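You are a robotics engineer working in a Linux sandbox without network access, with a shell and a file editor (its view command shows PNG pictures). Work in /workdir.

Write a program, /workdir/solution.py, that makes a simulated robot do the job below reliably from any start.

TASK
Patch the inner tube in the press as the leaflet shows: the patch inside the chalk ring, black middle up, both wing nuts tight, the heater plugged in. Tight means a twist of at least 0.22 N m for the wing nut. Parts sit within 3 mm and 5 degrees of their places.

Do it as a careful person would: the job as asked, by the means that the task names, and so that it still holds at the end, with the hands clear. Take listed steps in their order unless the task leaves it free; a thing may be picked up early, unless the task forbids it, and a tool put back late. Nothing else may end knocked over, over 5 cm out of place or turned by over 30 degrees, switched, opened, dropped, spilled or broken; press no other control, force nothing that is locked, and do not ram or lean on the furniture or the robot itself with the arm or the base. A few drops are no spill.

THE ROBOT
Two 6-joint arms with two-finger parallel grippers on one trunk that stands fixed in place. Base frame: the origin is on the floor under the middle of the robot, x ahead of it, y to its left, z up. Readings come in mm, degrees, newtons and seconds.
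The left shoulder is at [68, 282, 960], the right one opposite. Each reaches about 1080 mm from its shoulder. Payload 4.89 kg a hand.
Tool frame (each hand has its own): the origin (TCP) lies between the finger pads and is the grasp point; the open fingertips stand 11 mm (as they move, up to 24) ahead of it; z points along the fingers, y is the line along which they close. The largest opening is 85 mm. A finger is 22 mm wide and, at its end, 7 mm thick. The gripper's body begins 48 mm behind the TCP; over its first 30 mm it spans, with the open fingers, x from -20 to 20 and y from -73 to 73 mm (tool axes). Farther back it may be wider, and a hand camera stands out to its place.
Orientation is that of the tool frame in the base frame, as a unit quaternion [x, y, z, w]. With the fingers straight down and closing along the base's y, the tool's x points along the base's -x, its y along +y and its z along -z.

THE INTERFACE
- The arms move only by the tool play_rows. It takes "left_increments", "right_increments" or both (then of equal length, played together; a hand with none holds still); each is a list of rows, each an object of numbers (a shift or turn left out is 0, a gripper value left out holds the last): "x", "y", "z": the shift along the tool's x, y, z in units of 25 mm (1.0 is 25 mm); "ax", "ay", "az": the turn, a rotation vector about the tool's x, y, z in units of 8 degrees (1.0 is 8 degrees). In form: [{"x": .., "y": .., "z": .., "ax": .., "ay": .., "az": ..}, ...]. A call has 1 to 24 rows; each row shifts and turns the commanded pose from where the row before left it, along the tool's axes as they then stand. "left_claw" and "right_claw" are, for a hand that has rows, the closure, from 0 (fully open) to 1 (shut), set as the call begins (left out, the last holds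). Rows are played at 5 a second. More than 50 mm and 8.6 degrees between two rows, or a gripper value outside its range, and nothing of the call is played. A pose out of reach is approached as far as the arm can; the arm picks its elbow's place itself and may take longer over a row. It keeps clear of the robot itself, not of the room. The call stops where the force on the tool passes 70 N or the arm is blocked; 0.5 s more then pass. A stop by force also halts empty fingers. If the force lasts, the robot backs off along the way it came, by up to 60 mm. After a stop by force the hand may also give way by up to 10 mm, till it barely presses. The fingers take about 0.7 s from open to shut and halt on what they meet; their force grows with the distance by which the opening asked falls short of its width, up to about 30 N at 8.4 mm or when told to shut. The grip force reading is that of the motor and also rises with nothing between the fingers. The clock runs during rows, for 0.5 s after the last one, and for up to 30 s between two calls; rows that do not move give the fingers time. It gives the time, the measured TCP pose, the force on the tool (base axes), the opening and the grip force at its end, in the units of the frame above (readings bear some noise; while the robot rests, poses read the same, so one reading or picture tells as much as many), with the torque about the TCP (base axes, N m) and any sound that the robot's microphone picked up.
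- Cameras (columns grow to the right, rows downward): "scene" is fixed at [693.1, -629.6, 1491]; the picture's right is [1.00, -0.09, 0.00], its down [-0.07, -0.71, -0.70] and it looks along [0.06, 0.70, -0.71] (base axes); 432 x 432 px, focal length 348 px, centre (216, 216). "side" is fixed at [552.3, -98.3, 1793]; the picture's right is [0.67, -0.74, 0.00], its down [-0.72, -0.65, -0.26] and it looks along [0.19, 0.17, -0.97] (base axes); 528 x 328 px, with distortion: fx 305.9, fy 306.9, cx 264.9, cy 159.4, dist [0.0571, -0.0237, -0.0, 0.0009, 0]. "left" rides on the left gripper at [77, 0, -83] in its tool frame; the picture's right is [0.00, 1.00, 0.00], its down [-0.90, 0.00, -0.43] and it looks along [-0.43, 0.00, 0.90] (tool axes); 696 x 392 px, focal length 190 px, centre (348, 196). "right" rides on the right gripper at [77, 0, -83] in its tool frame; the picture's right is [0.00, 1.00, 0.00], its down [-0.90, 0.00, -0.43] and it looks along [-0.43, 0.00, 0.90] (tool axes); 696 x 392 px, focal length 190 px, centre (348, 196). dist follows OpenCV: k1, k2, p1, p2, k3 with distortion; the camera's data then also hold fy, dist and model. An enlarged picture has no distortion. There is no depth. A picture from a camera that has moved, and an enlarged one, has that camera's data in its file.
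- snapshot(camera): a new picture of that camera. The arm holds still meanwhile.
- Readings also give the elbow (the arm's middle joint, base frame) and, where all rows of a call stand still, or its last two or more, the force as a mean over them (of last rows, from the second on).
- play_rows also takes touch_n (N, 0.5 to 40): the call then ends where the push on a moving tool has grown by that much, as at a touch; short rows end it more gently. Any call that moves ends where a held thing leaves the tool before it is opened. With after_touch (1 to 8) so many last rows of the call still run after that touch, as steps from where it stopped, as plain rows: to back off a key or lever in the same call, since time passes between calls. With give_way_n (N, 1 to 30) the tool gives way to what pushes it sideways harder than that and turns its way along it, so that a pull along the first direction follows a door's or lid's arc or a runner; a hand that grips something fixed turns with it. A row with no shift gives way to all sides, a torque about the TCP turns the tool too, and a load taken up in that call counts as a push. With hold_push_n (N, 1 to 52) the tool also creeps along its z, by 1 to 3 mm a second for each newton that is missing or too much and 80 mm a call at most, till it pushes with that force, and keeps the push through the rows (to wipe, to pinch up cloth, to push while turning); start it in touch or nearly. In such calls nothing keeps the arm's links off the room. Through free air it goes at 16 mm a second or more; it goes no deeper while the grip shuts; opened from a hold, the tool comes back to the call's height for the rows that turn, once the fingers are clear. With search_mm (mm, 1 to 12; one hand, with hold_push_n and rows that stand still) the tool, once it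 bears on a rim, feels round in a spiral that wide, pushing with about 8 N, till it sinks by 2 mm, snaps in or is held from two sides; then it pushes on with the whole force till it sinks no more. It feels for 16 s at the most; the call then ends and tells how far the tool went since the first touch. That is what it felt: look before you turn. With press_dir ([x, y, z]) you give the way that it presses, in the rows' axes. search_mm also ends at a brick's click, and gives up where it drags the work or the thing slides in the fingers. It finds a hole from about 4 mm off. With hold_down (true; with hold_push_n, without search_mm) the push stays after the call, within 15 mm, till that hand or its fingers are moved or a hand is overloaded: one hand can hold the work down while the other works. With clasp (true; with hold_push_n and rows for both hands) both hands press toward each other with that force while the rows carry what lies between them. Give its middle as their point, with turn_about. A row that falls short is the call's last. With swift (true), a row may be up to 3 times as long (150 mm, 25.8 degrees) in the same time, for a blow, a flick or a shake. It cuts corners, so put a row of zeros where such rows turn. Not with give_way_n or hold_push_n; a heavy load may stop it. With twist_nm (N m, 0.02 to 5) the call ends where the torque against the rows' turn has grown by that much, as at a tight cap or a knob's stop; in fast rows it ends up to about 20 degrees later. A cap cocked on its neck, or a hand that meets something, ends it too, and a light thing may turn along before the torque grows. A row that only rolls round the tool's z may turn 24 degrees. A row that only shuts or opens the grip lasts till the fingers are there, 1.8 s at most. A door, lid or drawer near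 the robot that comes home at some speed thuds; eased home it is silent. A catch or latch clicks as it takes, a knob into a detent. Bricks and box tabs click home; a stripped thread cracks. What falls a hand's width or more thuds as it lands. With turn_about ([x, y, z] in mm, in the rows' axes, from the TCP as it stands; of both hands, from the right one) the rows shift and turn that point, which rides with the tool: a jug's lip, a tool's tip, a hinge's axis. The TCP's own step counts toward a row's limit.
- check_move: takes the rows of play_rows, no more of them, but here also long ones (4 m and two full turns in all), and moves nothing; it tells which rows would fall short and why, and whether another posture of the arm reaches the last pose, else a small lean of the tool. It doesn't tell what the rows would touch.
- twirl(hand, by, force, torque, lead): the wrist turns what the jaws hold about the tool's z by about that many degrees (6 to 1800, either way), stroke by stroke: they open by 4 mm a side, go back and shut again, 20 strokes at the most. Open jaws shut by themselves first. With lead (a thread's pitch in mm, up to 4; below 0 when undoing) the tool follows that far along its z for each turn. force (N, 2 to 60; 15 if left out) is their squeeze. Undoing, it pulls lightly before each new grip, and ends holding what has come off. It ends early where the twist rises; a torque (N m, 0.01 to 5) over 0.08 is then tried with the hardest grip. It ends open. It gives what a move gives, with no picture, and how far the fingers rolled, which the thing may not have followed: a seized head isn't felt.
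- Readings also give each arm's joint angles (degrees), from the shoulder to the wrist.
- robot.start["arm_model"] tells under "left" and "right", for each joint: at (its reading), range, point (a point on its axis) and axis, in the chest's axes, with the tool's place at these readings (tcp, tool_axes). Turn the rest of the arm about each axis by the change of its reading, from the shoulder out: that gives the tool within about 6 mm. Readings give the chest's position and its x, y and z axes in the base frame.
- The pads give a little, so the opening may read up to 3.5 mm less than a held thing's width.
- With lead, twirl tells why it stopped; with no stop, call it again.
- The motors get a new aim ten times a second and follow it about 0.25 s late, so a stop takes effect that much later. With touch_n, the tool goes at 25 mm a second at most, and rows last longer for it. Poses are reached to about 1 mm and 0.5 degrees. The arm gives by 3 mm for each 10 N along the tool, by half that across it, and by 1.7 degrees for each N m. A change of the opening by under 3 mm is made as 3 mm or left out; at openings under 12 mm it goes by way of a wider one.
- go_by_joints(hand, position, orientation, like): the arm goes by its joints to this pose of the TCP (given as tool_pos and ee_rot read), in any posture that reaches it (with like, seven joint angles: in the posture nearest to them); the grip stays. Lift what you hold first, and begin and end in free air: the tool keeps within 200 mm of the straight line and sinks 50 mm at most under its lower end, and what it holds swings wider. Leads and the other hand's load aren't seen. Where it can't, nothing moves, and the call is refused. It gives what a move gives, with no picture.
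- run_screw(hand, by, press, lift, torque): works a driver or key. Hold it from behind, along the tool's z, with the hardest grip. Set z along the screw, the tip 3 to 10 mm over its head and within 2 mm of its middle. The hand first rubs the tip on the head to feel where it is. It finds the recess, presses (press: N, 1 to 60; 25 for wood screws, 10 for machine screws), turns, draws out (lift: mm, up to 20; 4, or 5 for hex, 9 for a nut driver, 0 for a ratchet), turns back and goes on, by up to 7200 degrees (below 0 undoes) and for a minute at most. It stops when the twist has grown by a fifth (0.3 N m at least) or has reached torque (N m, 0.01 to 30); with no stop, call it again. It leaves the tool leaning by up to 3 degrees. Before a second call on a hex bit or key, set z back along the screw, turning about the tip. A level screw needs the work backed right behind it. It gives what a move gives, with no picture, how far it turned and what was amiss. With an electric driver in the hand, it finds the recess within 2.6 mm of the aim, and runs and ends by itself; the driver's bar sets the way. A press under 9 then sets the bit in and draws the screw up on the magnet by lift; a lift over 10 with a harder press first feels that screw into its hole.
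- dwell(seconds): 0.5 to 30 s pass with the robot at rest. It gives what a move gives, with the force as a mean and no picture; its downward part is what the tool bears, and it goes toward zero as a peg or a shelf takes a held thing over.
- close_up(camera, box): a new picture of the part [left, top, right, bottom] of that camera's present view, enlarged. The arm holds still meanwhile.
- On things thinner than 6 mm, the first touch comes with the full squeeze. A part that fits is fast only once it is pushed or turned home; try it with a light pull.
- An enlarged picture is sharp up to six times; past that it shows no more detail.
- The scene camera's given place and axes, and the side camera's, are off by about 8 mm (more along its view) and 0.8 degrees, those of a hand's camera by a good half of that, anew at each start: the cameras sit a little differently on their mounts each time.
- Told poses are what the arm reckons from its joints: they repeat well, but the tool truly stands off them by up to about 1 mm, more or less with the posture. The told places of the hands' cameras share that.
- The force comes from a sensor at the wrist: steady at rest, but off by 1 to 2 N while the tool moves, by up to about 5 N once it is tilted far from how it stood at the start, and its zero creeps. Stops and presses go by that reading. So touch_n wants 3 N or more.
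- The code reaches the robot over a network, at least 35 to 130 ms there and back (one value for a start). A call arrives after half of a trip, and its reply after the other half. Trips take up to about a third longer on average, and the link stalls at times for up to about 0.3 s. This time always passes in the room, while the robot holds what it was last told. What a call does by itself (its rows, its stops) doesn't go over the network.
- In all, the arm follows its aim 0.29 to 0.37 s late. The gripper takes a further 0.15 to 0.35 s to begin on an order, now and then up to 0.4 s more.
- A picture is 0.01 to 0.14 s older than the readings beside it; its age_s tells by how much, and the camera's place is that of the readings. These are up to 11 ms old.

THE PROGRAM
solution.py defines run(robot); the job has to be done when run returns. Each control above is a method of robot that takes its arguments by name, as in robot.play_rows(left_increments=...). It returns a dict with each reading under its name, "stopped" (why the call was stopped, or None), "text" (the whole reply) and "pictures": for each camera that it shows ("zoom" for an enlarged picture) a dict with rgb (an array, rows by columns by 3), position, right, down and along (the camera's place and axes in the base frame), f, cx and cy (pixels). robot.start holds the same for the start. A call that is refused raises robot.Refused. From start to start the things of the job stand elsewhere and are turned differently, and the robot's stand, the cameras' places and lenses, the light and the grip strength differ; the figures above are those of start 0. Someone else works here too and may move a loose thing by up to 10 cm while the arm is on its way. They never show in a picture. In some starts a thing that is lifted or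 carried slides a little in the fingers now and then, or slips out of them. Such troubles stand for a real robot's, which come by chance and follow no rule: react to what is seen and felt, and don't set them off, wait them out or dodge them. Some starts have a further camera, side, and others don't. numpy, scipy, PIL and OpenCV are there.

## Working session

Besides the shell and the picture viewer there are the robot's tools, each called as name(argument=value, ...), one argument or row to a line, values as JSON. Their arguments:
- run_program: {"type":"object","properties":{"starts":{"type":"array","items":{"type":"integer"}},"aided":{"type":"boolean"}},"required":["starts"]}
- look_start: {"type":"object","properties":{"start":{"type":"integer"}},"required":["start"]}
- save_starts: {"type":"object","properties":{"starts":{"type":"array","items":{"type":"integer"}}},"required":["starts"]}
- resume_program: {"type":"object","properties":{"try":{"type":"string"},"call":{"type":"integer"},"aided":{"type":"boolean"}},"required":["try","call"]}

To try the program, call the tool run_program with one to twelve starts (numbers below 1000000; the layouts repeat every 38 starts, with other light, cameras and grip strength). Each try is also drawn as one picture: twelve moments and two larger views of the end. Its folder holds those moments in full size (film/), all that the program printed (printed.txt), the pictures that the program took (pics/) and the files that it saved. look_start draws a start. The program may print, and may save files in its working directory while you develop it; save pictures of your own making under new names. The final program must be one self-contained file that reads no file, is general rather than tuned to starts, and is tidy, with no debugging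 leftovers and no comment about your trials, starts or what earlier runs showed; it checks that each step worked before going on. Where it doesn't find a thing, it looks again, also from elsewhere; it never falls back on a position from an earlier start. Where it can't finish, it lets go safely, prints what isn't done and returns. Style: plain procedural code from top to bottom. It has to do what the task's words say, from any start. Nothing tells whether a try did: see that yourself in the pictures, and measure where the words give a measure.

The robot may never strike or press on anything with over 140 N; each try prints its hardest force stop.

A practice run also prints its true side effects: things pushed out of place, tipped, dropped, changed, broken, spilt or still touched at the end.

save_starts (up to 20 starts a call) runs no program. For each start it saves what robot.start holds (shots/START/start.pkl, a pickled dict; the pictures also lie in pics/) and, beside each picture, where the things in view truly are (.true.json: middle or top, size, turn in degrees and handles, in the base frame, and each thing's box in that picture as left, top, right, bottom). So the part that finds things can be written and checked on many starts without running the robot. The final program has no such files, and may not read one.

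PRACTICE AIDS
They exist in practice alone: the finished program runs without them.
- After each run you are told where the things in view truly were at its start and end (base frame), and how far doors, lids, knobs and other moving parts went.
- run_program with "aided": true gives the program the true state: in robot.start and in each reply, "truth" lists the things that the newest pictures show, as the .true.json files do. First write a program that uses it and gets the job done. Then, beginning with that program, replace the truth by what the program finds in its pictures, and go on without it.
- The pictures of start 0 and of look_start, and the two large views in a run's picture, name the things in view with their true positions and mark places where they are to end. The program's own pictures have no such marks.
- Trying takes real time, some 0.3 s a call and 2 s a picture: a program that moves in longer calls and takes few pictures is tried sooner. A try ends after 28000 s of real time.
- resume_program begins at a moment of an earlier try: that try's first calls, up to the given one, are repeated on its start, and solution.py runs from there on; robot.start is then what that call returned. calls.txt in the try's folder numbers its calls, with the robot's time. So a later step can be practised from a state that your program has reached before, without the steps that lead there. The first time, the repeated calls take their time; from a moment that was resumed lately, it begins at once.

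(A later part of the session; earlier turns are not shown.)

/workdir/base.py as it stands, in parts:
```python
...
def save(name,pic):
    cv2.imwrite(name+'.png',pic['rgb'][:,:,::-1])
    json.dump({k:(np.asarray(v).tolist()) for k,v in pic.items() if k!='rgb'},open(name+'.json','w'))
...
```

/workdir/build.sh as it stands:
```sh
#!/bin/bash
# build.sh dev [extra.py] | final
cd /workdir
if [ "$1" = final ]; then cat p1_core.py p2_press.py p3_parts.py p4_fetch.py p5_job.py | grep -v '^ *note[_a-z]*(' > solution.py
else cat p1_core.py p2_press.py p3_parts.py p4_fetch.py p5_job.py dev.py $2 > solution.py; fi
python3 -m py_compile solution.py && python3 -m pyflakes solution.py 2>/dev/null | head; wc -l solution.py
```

```bash
cd /workdir; echo; awk '/STEP bar/,/STEP wing/' runs/066_start140/log.txt | grep -v "likely\|grasp" | cut -c1-150; echo; awk '/STEP bar/,/STEP wing/' runs/066_start143/log.txt | grep -v "likely" | cut -c1-150
```

```text
183 #123 STEP bar
194 #126 inspect right ((0.63 bar [726.4 -337.6 740.2] 177.78) (0.43 fallen bar [726.7 -326.0 740.2] -1.79))
198 #128 hover bar 0.68 [726.6 -337.6 740.2] [0.18 -0.06 0.00] 0.24
202 #130 reached [0.25 0.34 -0.40] [-0.00 -0.00 0.00] [-0.40 0.00 0.00]
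204 #131 gripped bar 38.10 [36.1] [0.25 -0.16 -0.10] [-0.10 -3.9 1.00]
205 #132 stalled [-29.4 -5.8 0.00] [-3.1 0.10 0.50] 38.10 [-6.5 -0.40 0.80]
213 #136 inspect right ((0.59 bar [726.1 -338.3 740.2] 177.98) (0.42 fallen bar [726.6 -326.2 740.2] 177.70))
216 #138 hover bar 0.68 [725.8 -337.8 740.2] [-0.27 0.54 0.00] -0.49
223 #143 reached [0.70 -0.23 0.20] [-0.00 -0.00 0.00] [-0.20 0.30 0.50]
225 #144 gripped bar 38.10 [36.1] [0.70 -0.53 0.30] [0.60 0.00 0.50]
226 #145 stalled [-29.4 -5.8 0.00] [-3.9 0.30 0.40] 38.10 [-11.3 -1.10 3.4]
234 #149 inspect right ((0.62 bar [725.9 -337.6 740.2] 176.92) (0.43 fallen bar [726.5 -326.4 740.2] 177.13))
237 #151 hover bar 0.69 [725.8 -338.1 740.2] [-0.10 -0.48 0.00] 0.01
244 #156 reached [0.75 0.72 -0.70] [-0.00 -0.00 0.00] [0.00 0.20 -0.20]
246 #157 gripped bar 38.10 [37.1] [0.75 -0.08 -0.30] [1.30 -2.60 -0.30]
247 #158 stalled [-29.4 -5.9 0.00] [-2.40 -0.20 0.50] 38.10 [-4.5 -1.00 0.60]
255 #162 inspect right ((0.64 bar [725.6 -337.9 740.2] 176.25) (0.43 fallen bar [726.3 -326.6 740.2] 176.47))
258 #164 hover bar 0.69 [725.6 -338.2 740.2] [0.05 -0.31 0.00] 0.06
262 #166 reached [-0.12 0.25 -0.30] [-0.00 -0.00 0.00] [-0.30 0.20 -0.30]
264 #167 gripped bar 38.10 [37.0] [-0.12 0.15 -0.20] [-3.2 -1.00 0.10]
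266 #168 stalled [-29.4 -5.9 0.00] [-2.20 -0.10 0.20] 38.10 [-4.6 0.90 0.80]
273 #172 inspect right ((0.61 bar [725.4 -338.9 740.2] 176.42) (0.43 fallen bar [726.2 -326.9 740.2] 176.08))
276 #174 hover bar 0.68 [725.3 -338.4 740.2] [-0.10 0.44 0.00] -0.48
280 #176 reached [0.38 0.13 -0.90] [-0.00 -0.00 0.00] [-0.20 0.30 0.60]
282 #177 gripped bar 38.10 [36.6] [0.48 -0.27 -0.60] [-0.50 0.70 -0.40]
284 #178 stalled [-29.4 -5.9 0.00] [-4.0 0.20 0.60] 38.10 [-9.5 0.40 3.2]
292 #182 inspect right ((0.64 bar [725.1 -338.6 740.2] 175.43) (0.43 fallen bar [725.9 -327.4 740.2] 175.77))
295 #184 hover bar 0.69 [725.4 -338.6 740.2] [0.32 -0.01 0.00] 0.11
302 #189 reached [-0.11 -0.57 -0.50] [-0.00 -0.00 0.00] [-0.40 0.00 -0.10]
304 #190 gripped bar 38.10 [36.5] [-0.61 -0.37 -0.50] [0.20 -0.40 -0.80]
305 #191 stalled [-29.4 -5.9 0.00] [-3.6 0.20 0.60] 38.10 [-7.6 0.40 1.50]
313 #195 inspect right ((0.63 bar [725.1 -338.8 740.2] 175.10) (0.43 fallen bar [726.0 -327.6 740.2] 175.35))
316 #197 hover bar 0.69 [725.1 -339.1 740.2] [0.03 -0.35 0.00] 0.05
323 #202 reached [0.56 -0.47 -0.40] [-0.00 -0.00 0.00] [0.10 -0.20 0.40]
324 #203 gripped bar 38.10 [36.8] [0.56 -0.17 -1.20] [-1.30 0.10 0.20]
326 #204 stalled [-29.4 -6.0 0.00] [-1.80 -0.40 0.40] 38.10 [-2.70 0.60 0.70]
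333 #208 inspect right ((0.64 bar [724.7 -339.3 740.2] 174.72) (0.43 fallen bar [725.7 -328.1 740.2] 175.01))
336 #210 hover bar 0.69 [724.8 -339.6 740.2] [0.07 -0.28 0.00] 0.10
343 #215 reached [0.51 -1.14 0.80] [-0.00 -0.00 0.00] [-0.30 0.60 -0.70]
345 #216 gripped bar 38.10 [36.3] [0.41 -0.84 0.90] [3.2 1.20 -0.80]
348 #218 stopped stopped in row 3 (right hand): the held thing left the tool; the commanded pose is now the [696.2 -345.5 812.2] [-0.50 1.10 -1.60]
354 #220 stopped touch [694.6 -345.6 774.0] [-7.4 1.60 15.7]
361 #224 inspect right ((0.76 bar [717.4 -364.7 740.2] 156.50) (0.49 fallen bar [721.2 -355.7 740.2] 156.22))
364 #226 hover bar 0.78 [717.2 -364.4 740.2] [-0.16 0.33 0.00] -0.45
371 #231 reached [0.19 -0.00 -0.60] [-0.00 -0.00 0.00] [-0.60 0.00 0.10]
373 #232 gripped bar 38.10 [36.7] [0.19 -0.20 -1.60] [-1.00 0.00 -0.30]
381 #236 held bar 0.92 38.10 [0.76 0.05 -0.12] [-0.08 0.38 -0.03]
387 #240 stopped touch [790.0 -165.7 839.9] [0.30 0.40 -2.20]
387 #240 lowered bar [0.64 -0.19 -0.32] -0.44 [0.30 0.40 -2.20]
392 #243 placed bar (0.79 0.79) [0.12 -0.06 -0.00]
392 #243 STEP wing nuts

158 #97 STEP bar
169 #100 inspect right ((0.64 bar [895.1 -358.0 740.1] 93.93) (0.40 fallen bar [898.1 -348.9 740.1] 93.77))
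169 #100 grasp bar ((3.65 180 0 52.00 -58) (3.74 0 0 52.00 -58) (4.01 180 0 45.00 -58))
174 #102 hover bar 0.69 [895.3 -357.7 740.1] [0.12 0.37 0.00] 0.27
182 #107 reached [-0.01 0.12 0.64] [-0.00 -0.00 0.00] [0.10 -0.20 0.00]
183 #108 gripped bar 38.10 [37.7] [0.69 0.62 0.74] [0.70 -0.40 -0.70]
197 #113 inspect right ((0.67 bar [881.0 -415.6 740.1] 94.04) (0.41 fallen bar [884.7 -416.5 740.1] 94.06))
197 #113 grasp bar ((0.61 180 0 52.00 0) (0.70 0 0 52.00 0) (0.97 180 0 45.00 0))
202 #115 hover bar 0.78 [881.3 -415.4 740.1] [0.24 0.21 -0.00] 0.38
209 #120 reached [0.12 0.08 0.04] [-0.00 -0.00 0.00] [-0.30 -0.30 -0.70]
211 #121 gripped bar 38.10 [38.1] [0.12 0.08 0.14] [0.30 -0.20 -0.90]
212 #122 stopped stopped in row 5 (right hand): the held thing left the tool; the commanded pose is now the [877.6 -386.3 820.3] [0.20 -0.70 -0.20]
219 #126 placed bar (0.00 0.00) [0.00 0.00 0.00]
226 #128 inspect right ((0.67 bar [880.5 -415.2 740.1] 95.35) (0.42 fallen bar [884.3 -419.2 740.1] 95.33))
226 #128 grasp bar ((0.61 180 0 52.00 0) (0.71 0 0 52.00 0) (0.97 180 0 45.00 0))
231 #130 hover bar 0.79 [881.0 -415.2 740.1] [0.49 -0.00 -0.00] 0.33
238 #135 reached [-0.90 -1.16 -0.05] [-0.00 -0.00 0.00] [0.30 -0.50 -0.10]
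240 #136 gripped bar 38.10 [38.0] [-0.80 -0.86 0.05] [0.10 -1.10 -0.90]
247 #139 held bar 0.92 38.10 [0.97 0.51 -0.60] [-0.18 0.48 0.17]
255 #145 stopped touch [839.1 -65.4 841.6] [-0.30 -1.00 -2.60]
255 #145 lowered bar [0.90 -0.53 -0.60] -2.59 [-0.30 -1.00 -2.60]
258 #148 placed bar (0.73 0.72) [0.60 -0.43 -0.00]
258 #148 STEP wing nuts
```

```bash
cd /workdir && for f in runs/05[0-9]_*/log.txt runs/06*/log.txt; do n=$(grep -c stalled $f); b=$(grep -c "gripped bar" $f); if [ $n -gt 0 ] || [ $b -gt 1 ]; then echo "$f stalls $n bargrips $b: $(grep -m1 'gripped bar' $f | cut -d' ' -f5,6)"; fi; done
```

```text
runs/050_start80/log.txt stalls 0 bargrips 5: 38.10 [40.5]
runs/051_start88/log.txt stalls 1 bargrips 3: 38.10 [35.8]
runs/051_start90/log.txt stalls 0 bargrips 2: 38.00 [38.1]
runs/051_start93/log.txt stalls 0 bargrips 2: 38.00 [34.8]
runs/051_start94/log.txt stalls 0 bargrips 2: 38.10 [40.8]
runs/051_start99/log.txt stalls 9 bargrips 10: 38.10 [32.4]
runs/058_start102/log.txt stalls 8 bargrips 9: 38.10 [32.9]
runs/058_start103/log.txt stalls 0 bargrips 2: 38.00 [41.0]
runs/058_start105/log.txt stalls 0 bargrips 2: 37.90 [40.7]
runs/058_start108/log.txt stalls 0 bargrips 2: 38.00 [38.4]
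runs/058_start110/log.txt stalls 0 bargrips 3: 38.00 [37.5]
runs/058_start111/log.txt stalls 0 bargrips 2: 38.00 [41.8]
runs/060_start29/log.txt stalls 0 bargrips 2: 38.10 [32.3]
runs/060_start7/log.txt stalls 0 bargrips 2: 38.00 [36.0]
runs/064_start126/log.txt stalls 1 bargrips 3: 38.00 [32.5]
runs/064_start128/log.txt stalls 0 bargrips 2: 38.10 [32.9]
runs/064_start130/log.txt stalls 0 bargrips 2: 37.90 [36.6]
runs/064_start131/log.txt stalls 0 bargrips 2: 38.10 [30.3]
runs/064_start132/log.txt stalls 0 bargrips 3: 38.10 [35.6]
runs/066_start137/log.txt stalls 9 bargrips 12: 37.90 [37.8]
runs/066_start140/log.txt stalls 7 bargrips 9: 38.10 [36.1]
runs/066_start143/log.txt stalls 0 bargrips 3: 38.10 [37.7]
```

```bash
cd /workdir && for s in 140 143 137; do echo == $s; awk '/STEP wing/,/STEP plug/' runs/066_start$s/log.txt | grep "tighten\|pull\|SOUND\|stopped\|lowered" | cut -c1-230; done
```

```text
== 140
422 #262 stopped touch [845.7 -165.8 861.4] [0.00 0.10 0.00]
422 #262 lowered nut [0.10 -0.13 -0.66] -2.42 [0.00 0.10 0.00]
434 #269 pull 0.00 [-0.90 0.40 -6.9]
543 #325 stopped touch [736.7 -165.1 863.4] [-0.50 0.60 -1.30]
543 #325 lowered nut [-0.20 -0.31 -0.26] -3.75 [-0.50 0.60 -1.30]
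555 #332 pull 0.00 [0.10 1.00 -6.3]
656 #383 tighten -1 2100.23 25.00 -0.02 16.80 [0.50 0.60 -0.40] (1 1 3 1 2)
680 #402 tighten 1 2100.39 45.00 -0.02 16.80 [-1.30 0.70 -1.20] (0 0 0 1 0 2 -1 -2 0)
700 #417 tighten -1 2125.23 45.00 -0.03 16.80 [0.00 -2.90 -0.80] (3 4 2 4 4 4 4 4 4)
720 #432 tighten 1 2145.39 45.00 -0.02 16.80 [-0.20 -2.80 -0.50] (4 3 2 2 2 2 4 6 5)
773 #469 tighten -1 2170.23 84.00 -0.02 16.80 [-0.20 -0.20 -0.60] (9 6 9 9 11 5 5 8 9 8 10 9 13 13 11 17 19 19 20 24 !31 13 !30 16 !35 21 !34 19 !31 31)
799 #487 tighten 1 2190.39 26.00 -0.02 16.80 [-3.1 -4.2 -0.40] (11 12 12 11 11 14 !37 27 !45 24 !40 32)
824 #505 tighten -1 2254.23 22.00 -0.01 16.80 [0.10 0.30 0.20] (13 12 8 24 !32 25 29 !46 24 !39 31)
== 143
287 #164 stopped touch [893.8 -64.9 862.6] [0.20 -0.30 0.20]
287 #164 lowered nut [-0.42 -0.52 -1.25] -4.42 [0.20 -0.30 0.20]
299 #171 pull 0.00 [4.9 0.50 -4.5]
429 #239 stopped touch [786.4 -64.5 866.8] [-0.10 -0.70 0.20]
429 #239 lowered nut [-0.03 -0.22 3.3] -4.08 [-0.10 -0.70 0.20]
437 #247 stopped touch [787.3 -64.4 867.3] [-0.90 -1.00 -0.50]
437 #247 lowered nut [-0.16 0.23 3.3] -4.59 [-0.90 -1.00 -0.50]
443 #253 stopped touch [785.8 -63.6 867.3] [0.60 -0.60 -0.70]
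443 #253 lowered nut [0.09 -0.07 2.97] -4.97 [0.60 -0.60 -0.70]
448 #258 stopped touch [785.1 -65.1 866.4] [-0.50 -1.20 -0.20]
450 #260 lowered nut [0.52 -0.01 -0.80] -5.34 [-0.50 -1.00 3.0]
462 #267 pull 0.00 [4.2 -1.60 -5.4]
571 #325 tighten -1 2100.51 20.00 0.00 16.60 [2.70 -1.60 -0.70] (5 4 3 5)
592 #340 tighten 1 2100.27 45.00 0.01 16.60 [3.2 -2.20 0.20] (3 5 4 4 4 4 3 2 4)
617 #359 tighten -1 2120.51 45.00 0.02 16.60 [1.00 -0.60 -1.30] (2 4 2 0 1 1 0 -1 1)
640 #376 tighten 1 2145.27 43.00 0.01 16.60 [0.00 -1.10 -0.50] (2 3 3 3 4 4 3 12 8)
666 #392 tighten -1 2165.51 43.00 0.01 16.60 [2.10 2.40 -0.10] (8 7 4 7 8 8 9 8 7)
693 #412 tighten 1 2188.27 41.50 0.00 16.60 [1.20 -1.20 0.40] (13 10 7 13 12 9 15 12 12 19 24 24 22 30)
742 #447 tighten -1 2208.51 50.50 0.03 16.60 [1.30 -0.20 0.00] (7 10 14 14 16 18 23 19 22 28 21 25 28 !33 21 !30 20 !35 17 !32 20 !34 19 !46 22 !36 20 !45 30)
768 #467 tighten 1 2229.77 20.00 0.02 17.00 [-1.60 -1.90 -0.10] (12 11 11 17 !31 21 !37 28 !47 40)
== 137
608 #310 stopped touch [844.5 -14.8 861.4] [-1.20 -0.10 -0.20]
608 #310 lowered nut [-0.18 -0.37 -0.88] -1.97 [-1.20 -0.10 -0.20]
620 #317 pull 0.00 [-3.3 -4.0 -5.0]
743 #384 stopped touch [736.7 -14.9 862.9] [-1.20 -0.10 0.20]
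743 #384 lowered nut [0.25 0.06 -0.60] -3.05 [-1.20 -0.10 0.20]
754 #391 pull 0.00 [6.5 -0.70 -4.5]
854 #440 tighten -1 2100.50 20.00 0.00 16.80 [-1.70 -0.60 -0.20] (2 1 2 1)
878 #459 tighten 1 2100.33 45.00 -0.02 16.80 [-1.80 -0.20 -0.50] (4 3 4 5 5 5 3 4 5)
903 #478 tighten -1 2120.50 45.00 -0.01 16.80 [-1.20 0.50 -0.60] (2 2 2 3 2 3 2 3 2)
957 #514 tighten 1 2145.33 68.00 0.01 16.80 [2.90 0.10 -0.60] (-1 1 0 2 -2 2 10 9 9 11 13 12 12 !31 19 !34 24 !35 22 !36 24 !41 22 !45 24 !48 27 !42 30)
1003 #548 tighten -1 2165.50 40.50 0.00 16.80 [-0.70 0.20 -0.60] (7 15 11 12 11 8 !31 19 !33 23 !36 26 !37 25 !37 26 !39 21 !38 26 !40 28 !38 32)
1020 #560 tighten 1 2213.33 17.00 -0.01 16.80 [-1.50 -1.70 -0.50] (16 14 14 18 !41 31)
```

```bash
cd /workdir; cat chk.py
```

```text
import glob,re,sys
for d in sorted(glob.glob('runs/%s_*'%sys.argv[1])):
    L=open(d+'/log.txt').read().split('\n')
    t=[l for l in L if ' tighten ' in l][-3:]
    last=[re.findall(r'[-\d]+',l.split('(')[-1])[-1] for l in t]
    peak=max([0]+[int(x) for l in L if ' tighten ' in l for x in re.findall(r'-?\d+',l.split('(')[-1])])
    g={k:sum(('gripped '+k) in l for l in L) for k in('patch','plate','block','bar','nut','fallen','plug')}
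    snd=[l.split('SOUND')[1].strip(" ['\"")[:40] for l in L if 'SOUND' in l]
    print(d[5:],'tight',last,'peak',peak,'n',len([l for l in L if ' tighten ' in l]),'grips',''.join(str(v) for v in g.values()),[s.split(':')[-1].strip() for s in snd],open(d+'/printed.txt').read().strip()[:80])
```

```bash
cd /workdir && ./build.sh final && cmp solution.py final_v7.py && cmp solution.py runs/065_start136/solution.py && echo identical
```

```text
1413 solution.py
identical
```

run_program(
  starts=[148,149,150,151,152,153,154,155,156,157,158,159],
)

```text
start 148: the program ran to its end; ended at 689 s after 421 calls; force stops 0; side effects: none; picture: runs/067_start148/film.png
truly, at the start (base frame, mm): rubber patch middle [659.0, 66.0, 761.0], turned -71.0 degrees; round mould plate middle [706.0, 180.0, 744.0], turned 145.0 degrees; heater block middle [650.0, 275.0, 762.0], turned -86.0 degrees; clamp bar middle [573.0, -353.0, 745.0], turned -5.0 degrees; wing nut middle [599.0, -215.0, 750.0], turned -92.0 degrees; wing nut middle [670.0, -213.0, 750.0], turned 157.0 degrees; heater plug middle [869.0, -143.0, 749.0], turned 95.0 degrees; patch rest middle [659.0, 66.0, 750.0], turned -71.0 degrees; blue lead middle [629.0, 461.0, 743.0]; blue plug middle [726.0, 438.0, 746.0], turned -90.0 degrees; blue plug middle [726.0, 484.0, 746.0], turned -90.0 degrees; orange lead middle [629.0, 559.0, 743.0]; orange plug middle [726.0, 536.0, 746.0], turned -90.0 degrees
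truly, at the end (base frame, mm): rubber patch middle [740.0, -66.0, 781.0], turned -93.0 degrees; round mould plate middle [741.0, -66.0, 787.0], turned 150.0 degrees; heater block middle [739.0, -65.0, 813.0], turned -90.0 degrees; clamp bar middle [739.0, -65.0, 822.0], turned 90.0 degrees; wing nut middle [794.0, -65.0, 837.0], turned 161.0 degrees; wing nut middle [686.0, -65.0, 837.0], turned 162.0 degrees; heater plug middle [739.0, -66.0, 848.0], turned 0.0 degrees; blue lead middle [629.0, 461.0, 743.0]; orange lead middle [629.0, 559.0, 743.0]; blue plug middle [726.0, 438.0, 746.0], turned -90.0 degrees; blue plug middle [726.0, 484.0, 746.0], turned -90.0 degrees; orange plug middle [726.0, 536.0, 746.0], turned -90.0 degrees; orange plug middle [726.0, 582.0, 746.0], turned -90.0 degrees

start 149: the program ran to its end; ended at 794 s after 490 calls; force stops 0; side effects: none; picture: runs/067_start149/film.png
truly, at the start (base frame, mm): rubber patch middle [607.0, 60.0, 761.0], turned -58.0 degrees; round mould plate middle [706.0, 140.0, 744.0], turned -99.0 degrees; heater block middle [608.0, 237.0, 762.0], turned -93.0 degrees; clamp bar middle [753.0, -346.0, 745.0], turned 2.0 degrees; wing nut middle [571.0, -25.0, 750.0], turned 80.0 degrees; wing nut middle [670.0, -357.0, 750.0], turned -155.0 degrees; heater plug middle [866.0, -230.0, 749.0], turned 87.0 degrees; blue lead middle [629.0, 411.0, 743.0]; blue plug middle [726.0, 388.0, 746.0], turned -90.0 degrees; blue plug middle [726.0, 434.0, 746.0], turned -90.0 degrees; patch rest middle [607.0, 60.0, 750.0], turned -58.0 degrees; orange lead middle [629.0, 509.0, 743.0]; orange plug middle [726.0, 486.0, 746.0], turned -90.0 degrees; orange plug middle [726.0,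 532.0, 746.0], turned -90.0 degrees; purple plug middle [726.0, 584.0, 746.0], turned -90.0 degrees; heater lead middle [940.0, -246.0, 744.0]
truly, at the end (base frame, mm): rubber patch middle [740.0, -116.0, 781.0], turned -95.0 degrees; round mould plate middle [740.0, -115.0, 787.0], turned -108.0 degrees; heater block middle [740.0, -115.0, 813.0], turned -90.0 degrees; clamp bar middle [740.0, -115.0, 822.0], turned 90.0 degrees; wing nut middle [794.0, -115.0, 837.0], turned -27.0 degrees; wing nut middle [686.0, -115.0, 837.0], turned 171.0 degrees; heater plug middle [740.0, -115.0, 848.0], turned 0.0 degrees; blue lead middle [629.0, 411.0, 743.0]; orange lead middle [629.0, 509.0, 743.0]; blue plug middle [726.0, 434.0, 746.0], turned -90.0 degrees; orange plug middle [726.0, 486.0, 746.0], turned -90.0 degrees; blue plug middle [726.0, 388.0, 746.0], turned -90.0 degrees; orange plug middle [726.0, 532.0, 746.0], turned -90.0 degrees; purple plug middle [726.0, 584.0, 746.0], turned -90.0 degrees

start 150: the program ran to its end; ended at 818 s after 475 calls; force stops 0; side effects: none; picture: runs/067_start150/film.png
truly, at the start (base frame, mm): rubber patch middle [706.0, 171.0, 761.0], turned -88.0 degrees; round mould plate middle [794.0, 164.0, 744.0], turned -20.0 degrees; heater block middle [682.0, 385.0, 762.0], turned 173.0 degrees; clamp bar middle [842.0, -358.0, 745.0], turned -90.0 degrees; wing nut middle [761.0, -159.0, 750.0], turned -71.0 degrees; wing nut middle [686.0, -3.0, 750.0], turned -175.0 degrees; heater plug middle [946.0, -140.0, 749.0], turned 95.0 degrees; patch rest middle [706.0, 171.0, 750.0], turned -88.0 degrees; blue lead middle [729.0, 511.0, 743.0]
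truly, at the end (base frame, mm): rubber patch middle [840.0, -16.0, 781.0], turned -135.0 degrees; round mould plate middle [841.0, -15.0, 787.0], turned -16.0 degrees; heater block middle [840.0, -16.0, 813.0], turned 90.0 degrees; clamp bar middle [841.0, -15.0, 822.0], turned -90.0 degrees; wing nut middle [894.0, -15.0, 837.0], turned -16.0 degrees; wing nut middle [786.0, -15.0, 837.0], turned 137.0 degrees; heater plug middle [840.0, -16.0, 849.0], turned 0.0 degrees; blue lead middle [729.0, 511.0, 743.0]; orange lead middle [729.0, 609.0, 743.0]

start 151: the program ran to its end; ended at 703 s after 411 calls; force stops 0; side effects: none; picture: runs/067_start151/film.png
truly, at the start (base frame, mm): rubber patch middle [764.0, 75.0, 761.0], turned -77.0 degrees; round mould plate middle [685.0, -91.0, 744.0], turned -76.0 degrees; heater block middle [700.0, 202.0, 762.0], turned 9.0 degrees; clamp bar middle [770.0, -410.0, 745.0], turned 26.0 degrees; wing nut middle [702.0, -198.0, 750.0], turned 40.0 degrees; wing nut middle [668.0, -256.0, 750.0], turned -104.0 degrees; heater plug middle [954.0, -279.0, 749.0], turned 87.0 degrees; blue lead middle [729.0, 361.0, 743.0]; blue plug middle [826.0, 338.0, 746.0], turned -90.0 degrees; patch rest middle [764.0, 75.0, 750.0], turned -77.0 degrees; blue plug middle [826.0, 384.0, 746.0], turned -90.0 degrees; orange lead middle [729.0, 459.0, 743.0]; orange plug middle [826.0, 436.0, 746.0], turned -90.0 degrees
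truly, at the end (base frame, mm): rubber patch middle [840.0, -165.0, 781.0], turned -100.0 degrees; round mould plate middle [841.0, -166.0, 787.0], turned -96.0 degrees; heater block middle [840.0, -166.0, 813.0], turned -90.0 degrees; clamp bar middle [841.0, -166.0, 822.0], turned 90.0 degrees; wing nut middle [786.0, -165.0, 837.0], turned -22.0 degrees; wing nut middle [894.0, -165.0, 837.0], turned 123.0 degrees; heater plug middle [840.0, -166.0, 849.0], turned 0.0 degrees; orange lead middle [729.0, 459.0, 743.0]; blue lead middle [729.0, 361.0, 743.0]

start 152: the program ran to its end; ended at 671 s after 407 calls; force stops 0; side effects: none; picture: runs/067_start152/film.png
truly, at the start (base frame, mm): rubber patch middle [625.0, 129.0, 761.0], turned -68.0 degrees; round mould plate middle [695.0, 226.0, 744.0], turned -110.0 degrees; heater block middle [655.0, 346.0, 762.0], turned -139.0 degrees; clamp bar middle [672.0, -249.0, 745.0], turned 61.0 degrees; wing nut middle [634.0, -76.0, 750.0], turned -149.0 degrees; wing nut middle [637.0, 67.0, 750.0], turned 177.0 degrees; heater plug middle [939.0, -129.0, 749.0], turned 91.0 degrees; blue lead middle [679.0, 511.0, 743.0]; blue plug middle [776.0, 488.0, 746.0], turned -90.0 degrees; patch rest middle [625.0, 129.0, 750.0], turned -68.0 degrees; blue plug middle [776.0, 534.0, 746.0], turned -90.0 degrees; orange plug middle [776.0, 586.0, 746.0], turned -90.0 degrees; orange lead middle [679.0, 609.0, 743.0]; orange plug middle [776.0, 632.0, 746.0], turned -90.0 degrees
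truly, at the end (base frame, mm): rubber patch middle [790.0, -14.0, 781.0], turned -104.0 degrees; round mould plate middle [790.0, -14.0, 787.0], turned -153.0 degrees; heater block middle [790.0, -15.0, 813.0], turned -90.0 degrees; clamp bar middle [791.0, -15.0, 822.0], turned 90.0 degrees; wing nut middle [736.0, -15.0, 837.0], turned 170.0 degrees; wing nut middle [844.0, -15.0, 837.0], turned 152.0 degrees; heater plug middle [790.0, -15.0, 848.0], turned 0.0 degrees; blue lead middle [679.0, 511.0, 743.0]; orange lead middle [679.0, 609.0, 743.0]; blue plug middle [776.0, 488.0, 746.0], turned -90.0 degrees

start 153: the program ran to its end; ended at 791 s after 456 calls; force stops 0; side effects: none; picture: runs/067_start153/film.png
truly, at the start (base frame, mm): rubber patch middle [604.0, 108.0, 761.0], turned -78.0 degrees; round mould plate middle [761.0, 135.0, 744.0], turned 122.0 degrees; heater block middle [722.0, 274.0, 762.0], turned -88.0 degrees; clamp bar middle [676.0, -339.0, 745.0], turned 102.0 degrees; wing nut middle [602.0, -29.0, 750.0], turned 21.0 degrees; wing nut middle [647.0, -210.0, 750.0], turned -19.0 degrees; heater plug middle [859.0, -194.0, 749.0], turned 95.0 degrees; patch rest middle [604.0, 108.0, 750.0], turned -78.0 degrees; blue lead middle [629.0, 461.0, 743.0]; blue plug middle [726.0, 438.0, 746.0], turned -90.0 degrees; heater lead middle [941.0, -200.0, 744.0]; blue plug middle [726.0, 484.0, 746.0], turned -90.0 degrees
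truly, at the end (base frame, mm): rubber patch middle [740.0, -64.0, 781.0], turned -114.0 degrees; round mould plate middle [740.0, -66.0, 787.0], turned 161.0 degrees; heater block middle [740.0, -66.0, 813.0], turned -90.0 degrees; clamp bar middle [741.0, -65.0, 822.0], turned 90.0 degrees; wing nut middle [686.0, -65.0, 837.0], turned -13.0 degrees; wing nut middle [794.0, -65.0, 837.0], turned -25.0 degrees; heater plug middle [740.0, -66.0, 848.0], turned 0.0 degrees; blue lead middle [629.0, 461.0, 743.0]; orange lead middle [629.0, 559.0, 743.0]; blue plug middle [726.0, 438.0, 746.0], turned -90.0 degrees; blue plug middle [726.0, 484.0, 746.0], turned -90.0 degrees; orange plug middle [726.0, 536.0, 746.0], turned -90.0 degrees; orange plug middle [726.0, 582.0, 746.0], turned -90.0 degrees

start 154: the program ran to its end; ended at 716 s after 433 calls; force stops 0; side effects: none; picture: runs/067_start154/film.png
truly, at the start (base frame, mm): rubber patch middle [694.0, 38.0, 761.0], turned -85.0 degrees; round mould plate middle [623.0, 113.0, 744.0], turned -77.0 degrees; heater block middle [754.0, 178.0, 762.0], turned 77.0 degrees; clamp bar middle [699.0, -301.0, 745.0], turned 98.0 degrees; wing nut middle [684.0, -218.0, 750.0], turned -62.0 degrees; wing nut middle [757.0, -408.0, 750.0], turned -103.0 degrees; heater plug middle [946.0, -260.0, 749.0], turned 93.0 degrees; patch rest middle [694.0, 38.0, 750.0], turned -85.0 degrees; blue lead middle [679.0, 361.0, 743.0]; blue plug middle [776.0, 338.0, 746.0], turned -90.0 degrees; blue plug middle [776.0, 384.0, 746.0], turned -90.0 degrees; orange plug middle [776.0, 436.0, 746.0], turned -90.0 degrees; orange lead middle [679.0, 459.0, 743.0]; orange plug middle [776.0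, 482.0, 746.0], turned -90.0 degrees
truly, at the end (base frame, mm): rubber patch middle [790.0, -165.0, 781.0], turned -106.0 degrees; round mould plate middle [791.0, -165.0, 787.0], turned -116.0 degrees; heater block middle [791.0, -165.0, 813.0], turned 89.0 degrees; clamp bar middle [790.0, -165.0, 822.0], turned 90.0 degrees; wing nut middle [844.0, -165.0, 837.0], turned 158.0 degrees; wing nut middle [736.0, -165.0, 837.0], turned 168.0 degrees; heater plug middle [791.0, -165.0, 848.0], turned 0.0 degrees; orange lead middle [679.0, 459.0, 743.0]; blue lead middle [679.0, 361.0, 743.0]; orange plug middle [776.0, 436.0, 746.0], turned -90.0 degrees; orange plug middle [776.0, 482.0, 746.0], turned -90.0 degrees

start 155: the program ran to its end; ended at 583 s after 334 calls; force stops 0; side effects: none; picture: runs/067_start155/film.png
truly, at the start (base frame, mm): rubber patch middle [722.0, 3.0, 761.0], turned -110.0 degrees; round mould plate middle [855.0, 58.0, 744.0], turned -97.0 degrees; heater block middle [796.0, 197.0, 762.0], turned 88.0 degrees; clamp bar middle [813.0, -342.0, 745.0], turned -108.0 degrees; wing nut middle [685.0, -134.0, 750.0], turned 133.0 degrees; wing nut middle [747.0, -84.0, 750.0], turned 46.0 degrees; heater plug middle [938.0, -246.0, 749.0], turned 84.0 degrees; blue lead middle [729.0, 411.0, 743.0]; blue plug middle [826.0, 388.0, 746.0], turned -90.0 degrees; blue plug middle [826.0, 434.0, 746.0], turned -90.0 degrees; patch rest middle [722.0, 3.0, 750.0], turned -110.0 degrees
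truly, at the end (base frame, mm): rubber patch middle [839.0, -115.0, 781.0], turned -131.0 degrees; round mould plate middle [840.0, -115.0, 787.0], turned -69.0 degrees; heater block middle [841.0, -115.0, 813.0], turned 90.0 degrees; clamp bar middle [841.0, -115.0, 822.0], turned -91.0 degrees; wing nut middle [797.0, -126.0, 835.0], turned -48.0 degrees; wing nut middle [894.0, -115.0, 837.0], turned 59.0 degrees; heater plug middle [938.0, -246.0, 749.0], turned 84.0 degrees; blue lead middle [729.0, 411.0, 743.0]; orange lead middle [729.0, 509.0, 743.0]
Stopped because a wing nut came off its stud. Not done: wing nuts, plug

start 156: the program ran to its end; ended at 720 s after 426 calls; force stops 0; side effects: none; picture: runs/067_start156/film.png
truly, at the start (base frame, mm): rubber patch middle [540.0, 226.0, 761.0], turned -110.0 degrees; round mould plate middle [695.0, 287.0, 744.0], turned -24.0 degrees; heater block middle [658.0, 412.0, 762.0], turned 66.0 degrees; clamp bar middle [577.0, -214.0, 745.0], turned 62.0 degrees; wing nut middle [562.0, 43.0, 750.0], turned 95.0 degrees; wing nut middle [505.0, 40.0, 750.0], turned 95.0 degrees; heater plug middle [777.0, -107.0, 749.0], turned 85.0 degrees; blue plug middle [676.0, 538.0, 746.0], turned -90.0 degrees; blue plug middle [676.0, 584.0, 746.0], turned -90.0 degrees; blue lead middle [579.0, 561.0, 743.0]; patch rest middle [540.0, 226.0, 750.0], turned -110.0 degrees; orange plug middle [676.0, 636.0, 746.0], turned -90.0 degrees; orange lead middle [579.0, 659.0, 743.0]; orange plug middle [676.0, 682.0, 746.0], turned -90.0 degrees; heater lead middle [864.0, -103.0, 744.0]
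truly, at the end (base frame, mm): rubber patch middle [689.0, 35.0, 781.0], turned -156.0 degrees; round mould plate middle [690.0, 35.0, 787.0], turned 11.0 degrees; heater block middle [690.0, 35.0, 813.0], turned 90.0 degrees; clamp bar middle [690.0, 35.0, 822.0], turned 90.0 degrees; wing nut middle [636.0, 35.0, 837.0], turned 160.0 degrees; wing nut middle [744.0, 35.0, 837.0], turned -18.0 degrees; heater plug middle [690.0, 35.0, 848.0], turned 0.0 degrees; blue lead middle [579.0, 561.0, 743.0]; blue plug middle [676.0, 538.0, 746.0], turned -90.0 degrees; patch rest middle [540.0, 226.0, 750.0], turned -110.0 degrees; orange lead middle [579.0, 659.0, 743.0]; blue plug middle [676.0, 584.0, 746.0], turned -90.0 degrees; orange plug middle [676.0, 636.0, 746.0], turned -90.0 degrees

start 157: the program ran to its end; ended at 685 s after 428 calls; force stops 0; side effects: none; picture: runs/067_start157/film.png
truly, at the start (base frame, mm): rubber patch middle [605.0, -70.0, 761.0], turned -121.0 degrees; round mould plate middle [637.0, -12.0, 744.0], turned -83.0 degrees; heater block middle [673.0, 134.0, 762.0], turned -120.0 degrees; clamp bar middle [643.0, -425.0, 745.0], turned 42.0 degrees; wing nut middle [589.0, -143.0, 750.0], turned 162.0 degrees; wing nut middle [543.0, -236.0, 750.0], turned 112.0 degrees; heater plug middle [891.0, -307.0, 749.0], turned 93.0 degrees; patch rest middle [605.0, -70.0, 750.0], turned -121.0 degrees; blue lead middle [629.0, 361.0, 743.0]; blue plug middle [726.0, 338.0, 746.0], turned -90.0 degrees; blue plug middle [726.0, 384.0, 746.0], turned -90.0 degrees
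truly, at the end (base frame, mm): rubber patch middle [740.0, -165.0, 781.0], turned -144.0 degrees; round mould plate middle [741.0, -165.0, 787.0], turned -109.0 degrees; heater block middle [741.0, -165.0, 813.0], turned -90.0 degrees; clamp bar middle [740.0, -164.0, 822.0], turned 90.0 degrees; wing nut middle [686.0, -165.0, 837.0], turned 166.0 degrees; wing nut middle [794.0, -165.0, 837.0], turned 159.0 degrees; heater plug middle [741.0, -165.0, 849.0], turned -1.0 degrees; orange lead middle [629.0, 459.0, 743.0]; blue lead middle [629.0, 361.0, 743.0]; orange plug middle [726.0, 436.0, 746.0], turned -90.0 degrees; orange plug middle [726.0, 482.0, 746.0], turned -90.0 degrees; blue plug middle [726.0, 384.0, 746.0], turned -90.0 degrees; purple plug middle [726.0, 534.0, 746.0], turned -90.0 degrees; blue plug middle [726.0, 338.0, 746.0], turned -90.0 degrees

start 158: the program ran to its end; ended at 752 s after 429 calls; force stops 0; side effects: none; picture: runs/067_start158/film.png
truly, at the start (base frame, mm): rubber patch middle [668.0, 50.0, 761.0], turned -97.0 degrees; round mould plate middle [707.0, 195.0, 744.0], turned 11.0 degrees; heater block middle [700.0, 332.0, 762.0], turned -145.0 degrees; clamp bar middle [735.0, -357.0, 745.0], turned -76.0 degrees; wing nut middle [663.0, -89.0, 750.0], turned -24.0 degrees; wing nut middle [756.0, -195.0, 750.0], turned 76.0 degrees; heater plug middle [995.0, -151.0, 749.0], turned 83.0 degrees; blue lead middle [729.0, 461.0, 743.0]; blue plug middle [826.0, 438.0, 746.0], turned -90.0 degrees; blue plug middle [826.0, 484.0, 746.0], turned -90.0 degrees; orange lead middle [729.0, 559.0, 743.0]; orange plug middle [826.0, 536.0, 746.0], turned -90.0 degrees; orange plug middle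 [826.0, 582.0, 746.0], turned -90.0 degrees; patch rest middle [668.0, 50.0, 750.0], turned -97.0 degrees; purple plug middle [826.0, 634.0, 746.0], turned -90.0 degrees
truly, at the end (base frame, mm): rubber patch middle [840.0, -65.0, 781.0], turned -119.0 degrees; round mould plate middle [840.0, -65.0, 787.0], turned -30.0 degrees; heater block middle [840.0, -65.0, 813.0], turned -90.0 degrees; clamp bar middle [840.0, -65.0, 822.0], turned -90.0 degrees; wing nut middle [894.0, -65.0, 837.0], turned -27.0 degrees; wing nut middle [786.0, -65.0, 837.0], turned -14.0 degrees; heater plug middle [840.0, -65.0, 848.0], turned 0.0 degrees; blue lead middle [729.0, 461.0, 743.0]; orange lead middle [729.0, 559.0, 743.0]

start 159: the program ran to its end; ended at 747 s after 430 calls; force stops 0; side effects: none; picture: runs/067_start159/film.png
truly, at the start (base frame, mm): rubber patch middle [704.0, 69.0, 761.0], turned -75.0 degrees; round mould plate middle [747.0, 160.0, 744.0], turned -103.0 degrees; heater block middle [720.0, 286.0, 762.0], turned 92.0 degrees; clamp bar middle [641.0, -329.0, 745.0], turned 165.0 degrees; wing nut middle [738.0, -227.0, 750.0], turned 5.0 degrees; wing nut middle [636.0, 21.0, 750.0], turned 66.0 degrees; heater plug middle [918.0, -200.0, 749.0], turned 94.0 degrees; patch rest middle [704.0, 69.0, 750.0], turned -75.0 degrees
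truly, at the end (base frame, mm): rubber patch middle [789.0, -65.0, 781.0], turned -96.0 degrees; round mould plate middle [791.0, -65.0, 787.0], turned -113.0 degrees; heater block middle [790.0, -65.0, 813.0], turned 90.0 degrees; clamp bar middle [790.0, -65.0, 822.0], turned 90.0 degrees; wing nut middle [736.0, -65.0, 837.0], turned -10.0 degrees; wing nut middle [844.0, -65.0, 837.0], turned -32.0 degrees; heater plug middle [790.0, -65.0, 848.0], turned -1.0 degrees; blue lead middle [679.0, 461.0, 743.0]; orange lead middle [679.0, 559.0, 743.0]; blue plug middle [776.0, 438.0, 746.0], turned -90.0 degrees; blue plug middle [776.0, 484.0, 746.0], turned -90.0 degrees
```

View /workdir/runs/067_start155/film.png

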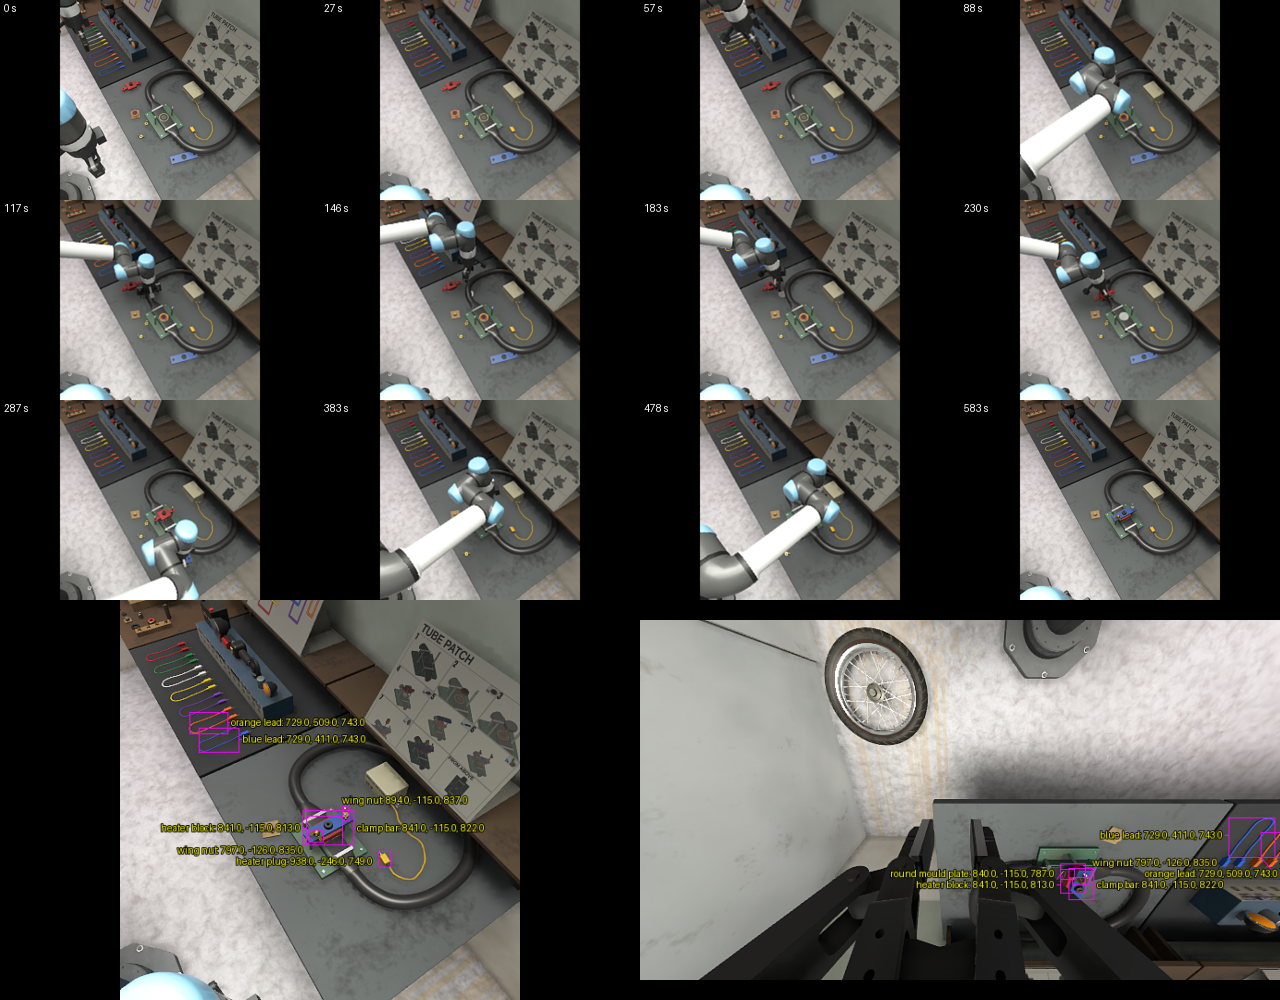

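```bash
cd /workdir; ls runs/067_start155/pics | grep png | tail -14; tail -75 runs/067_start155/calls.txt | tr '\n' ';'
```

```text
251_zoom.png
260_zoom.png
311_zoom.png
314_zoom.png
316_zoom.png
320_zoom.png
322_zoom.png
325_zoom.png
328_zoom.png
330_zoom.png
340_zoom.png
348_zoom.png
356_zoom.png
364_zoom.png
260 469.2 s play_rows;261 470.2 s play_rows;262 471.1 s play_rows;263 472.0 s play_rows;264 473.7 s play_rows;265 476.4 s play_rows;266 477.8 s play_rows;267 478.8 s play_rows;268 484.0 s play_rows;269 484.1 s close_up;270 489.0 s play_rows;271 492.6 s play_rows;272 492.7 s close_up;273 498.2 s play_rows;274 498.2 s close_up;275 503.3 s play_rows;276 507.0 s play_rows;277 507.1 s close_up;278 510.7 s play_rows;279 510.8 s close_up;280 512.9 s play_rows;281 516.0 s play_rows;282 516.0 s close_up;283 521.0 s play_rows;284 524.5 s play_rows;285 524.6 s close_up;286 527.4 s play_rows;287 527.5 s close_up;288 528.4 s play_rows;289 529.3 s play_rows;290 530.1 s play_rows;291 531.0 s play_rows;292 534.4 s play_rows;293 535.7 s play_rows;294 537.3 s play_rows;295 540.6 s play_rows;296 540.7 s close_up;297 541.7 s play_rows;298 542.6 s play_rows;299 543.4 s play_rows;300 544.3 s play_rows;301 545.4 s play_rows;302 546.8 s play_rows;303 547.9 s play_rows;304 547.9 s close_up;305 548.9 s play_rows;306 549.8 s play_rows;307 550.7 s play_rows;308 551.5 s play_rows;309 552.6 s play_rows;310 554.1 s play_rows;311 555.1 s play_rows;312 555.2 s close_up;313 556.2 s play_rows;314 557.1 s play_rows;315 557.9 s play_rows;316 559.1 s play_rows;317 560.5 s play_rows;318 561.6 s play_rows;319 561.7 s close_up;320 562.7 s play_rows;321 563.6 s play_rows;322 564.4 s play_rows;323 565.4 s play_rows;324 566.5 s play_rows;325 568.1 s play_rows;326 571.2 s play_rows;327 572.1 s play_rows;328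 573.1 s play_rows;329 574.0 s play_rows;330 574.8 s play_rows;331 578.1 s play_rows;332 579.1 s play_rows;333 580.4 s play_rows;334 583.4 s play_rows;
```

```bash
cd /workdir && cat montage.py | head -20; python3 - <<'EOF'
import numpy as np
from PIL import Image
from montage import montage
n=[311,314,316,320,322,325,328,330,340,348,356,364]
ims=[np.array(Image.open(f'runs/067_start155/pics/{k}_zoom.png').convert('RGB').resize((464,261))) for k in n]
W=3
rows=[np.concatenate(ims[i:i+W],1) for i in range(0,12,W)]
Image.fromarray(np.concatenate(rows,0)).save('m1.png')
EOF
```

```text
import sys, numpy as np
from PIL import Image, ImageDraw
def montage(files, out, cols, scale=1.0, labels=None):
    ims=[Image.open(f).convert('RGB') if isinstance(f,str) else Image.fromarray(f) for f in files]
    w=int(max(i.width for i in ims)*scale); h=int(max(i.height for i in ims)*scale)
    rows=(len(ims)+cols-1)//cols
    M=Image.new('RGB',(w*cols,h*rows))
    for k,i in enumerate(ims):
        i=i.resize((int(i.width*scale),int(i.height*scale)),Image.LANCZOS)
        d=ImageDraw.Draw(i); d.text((3,3),str(labels[k]) if labels else str(k),fill=(255,255,0))
        M.paste(i,((k%cols)*w,(k//cols)*h))
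    M.save(out)
```

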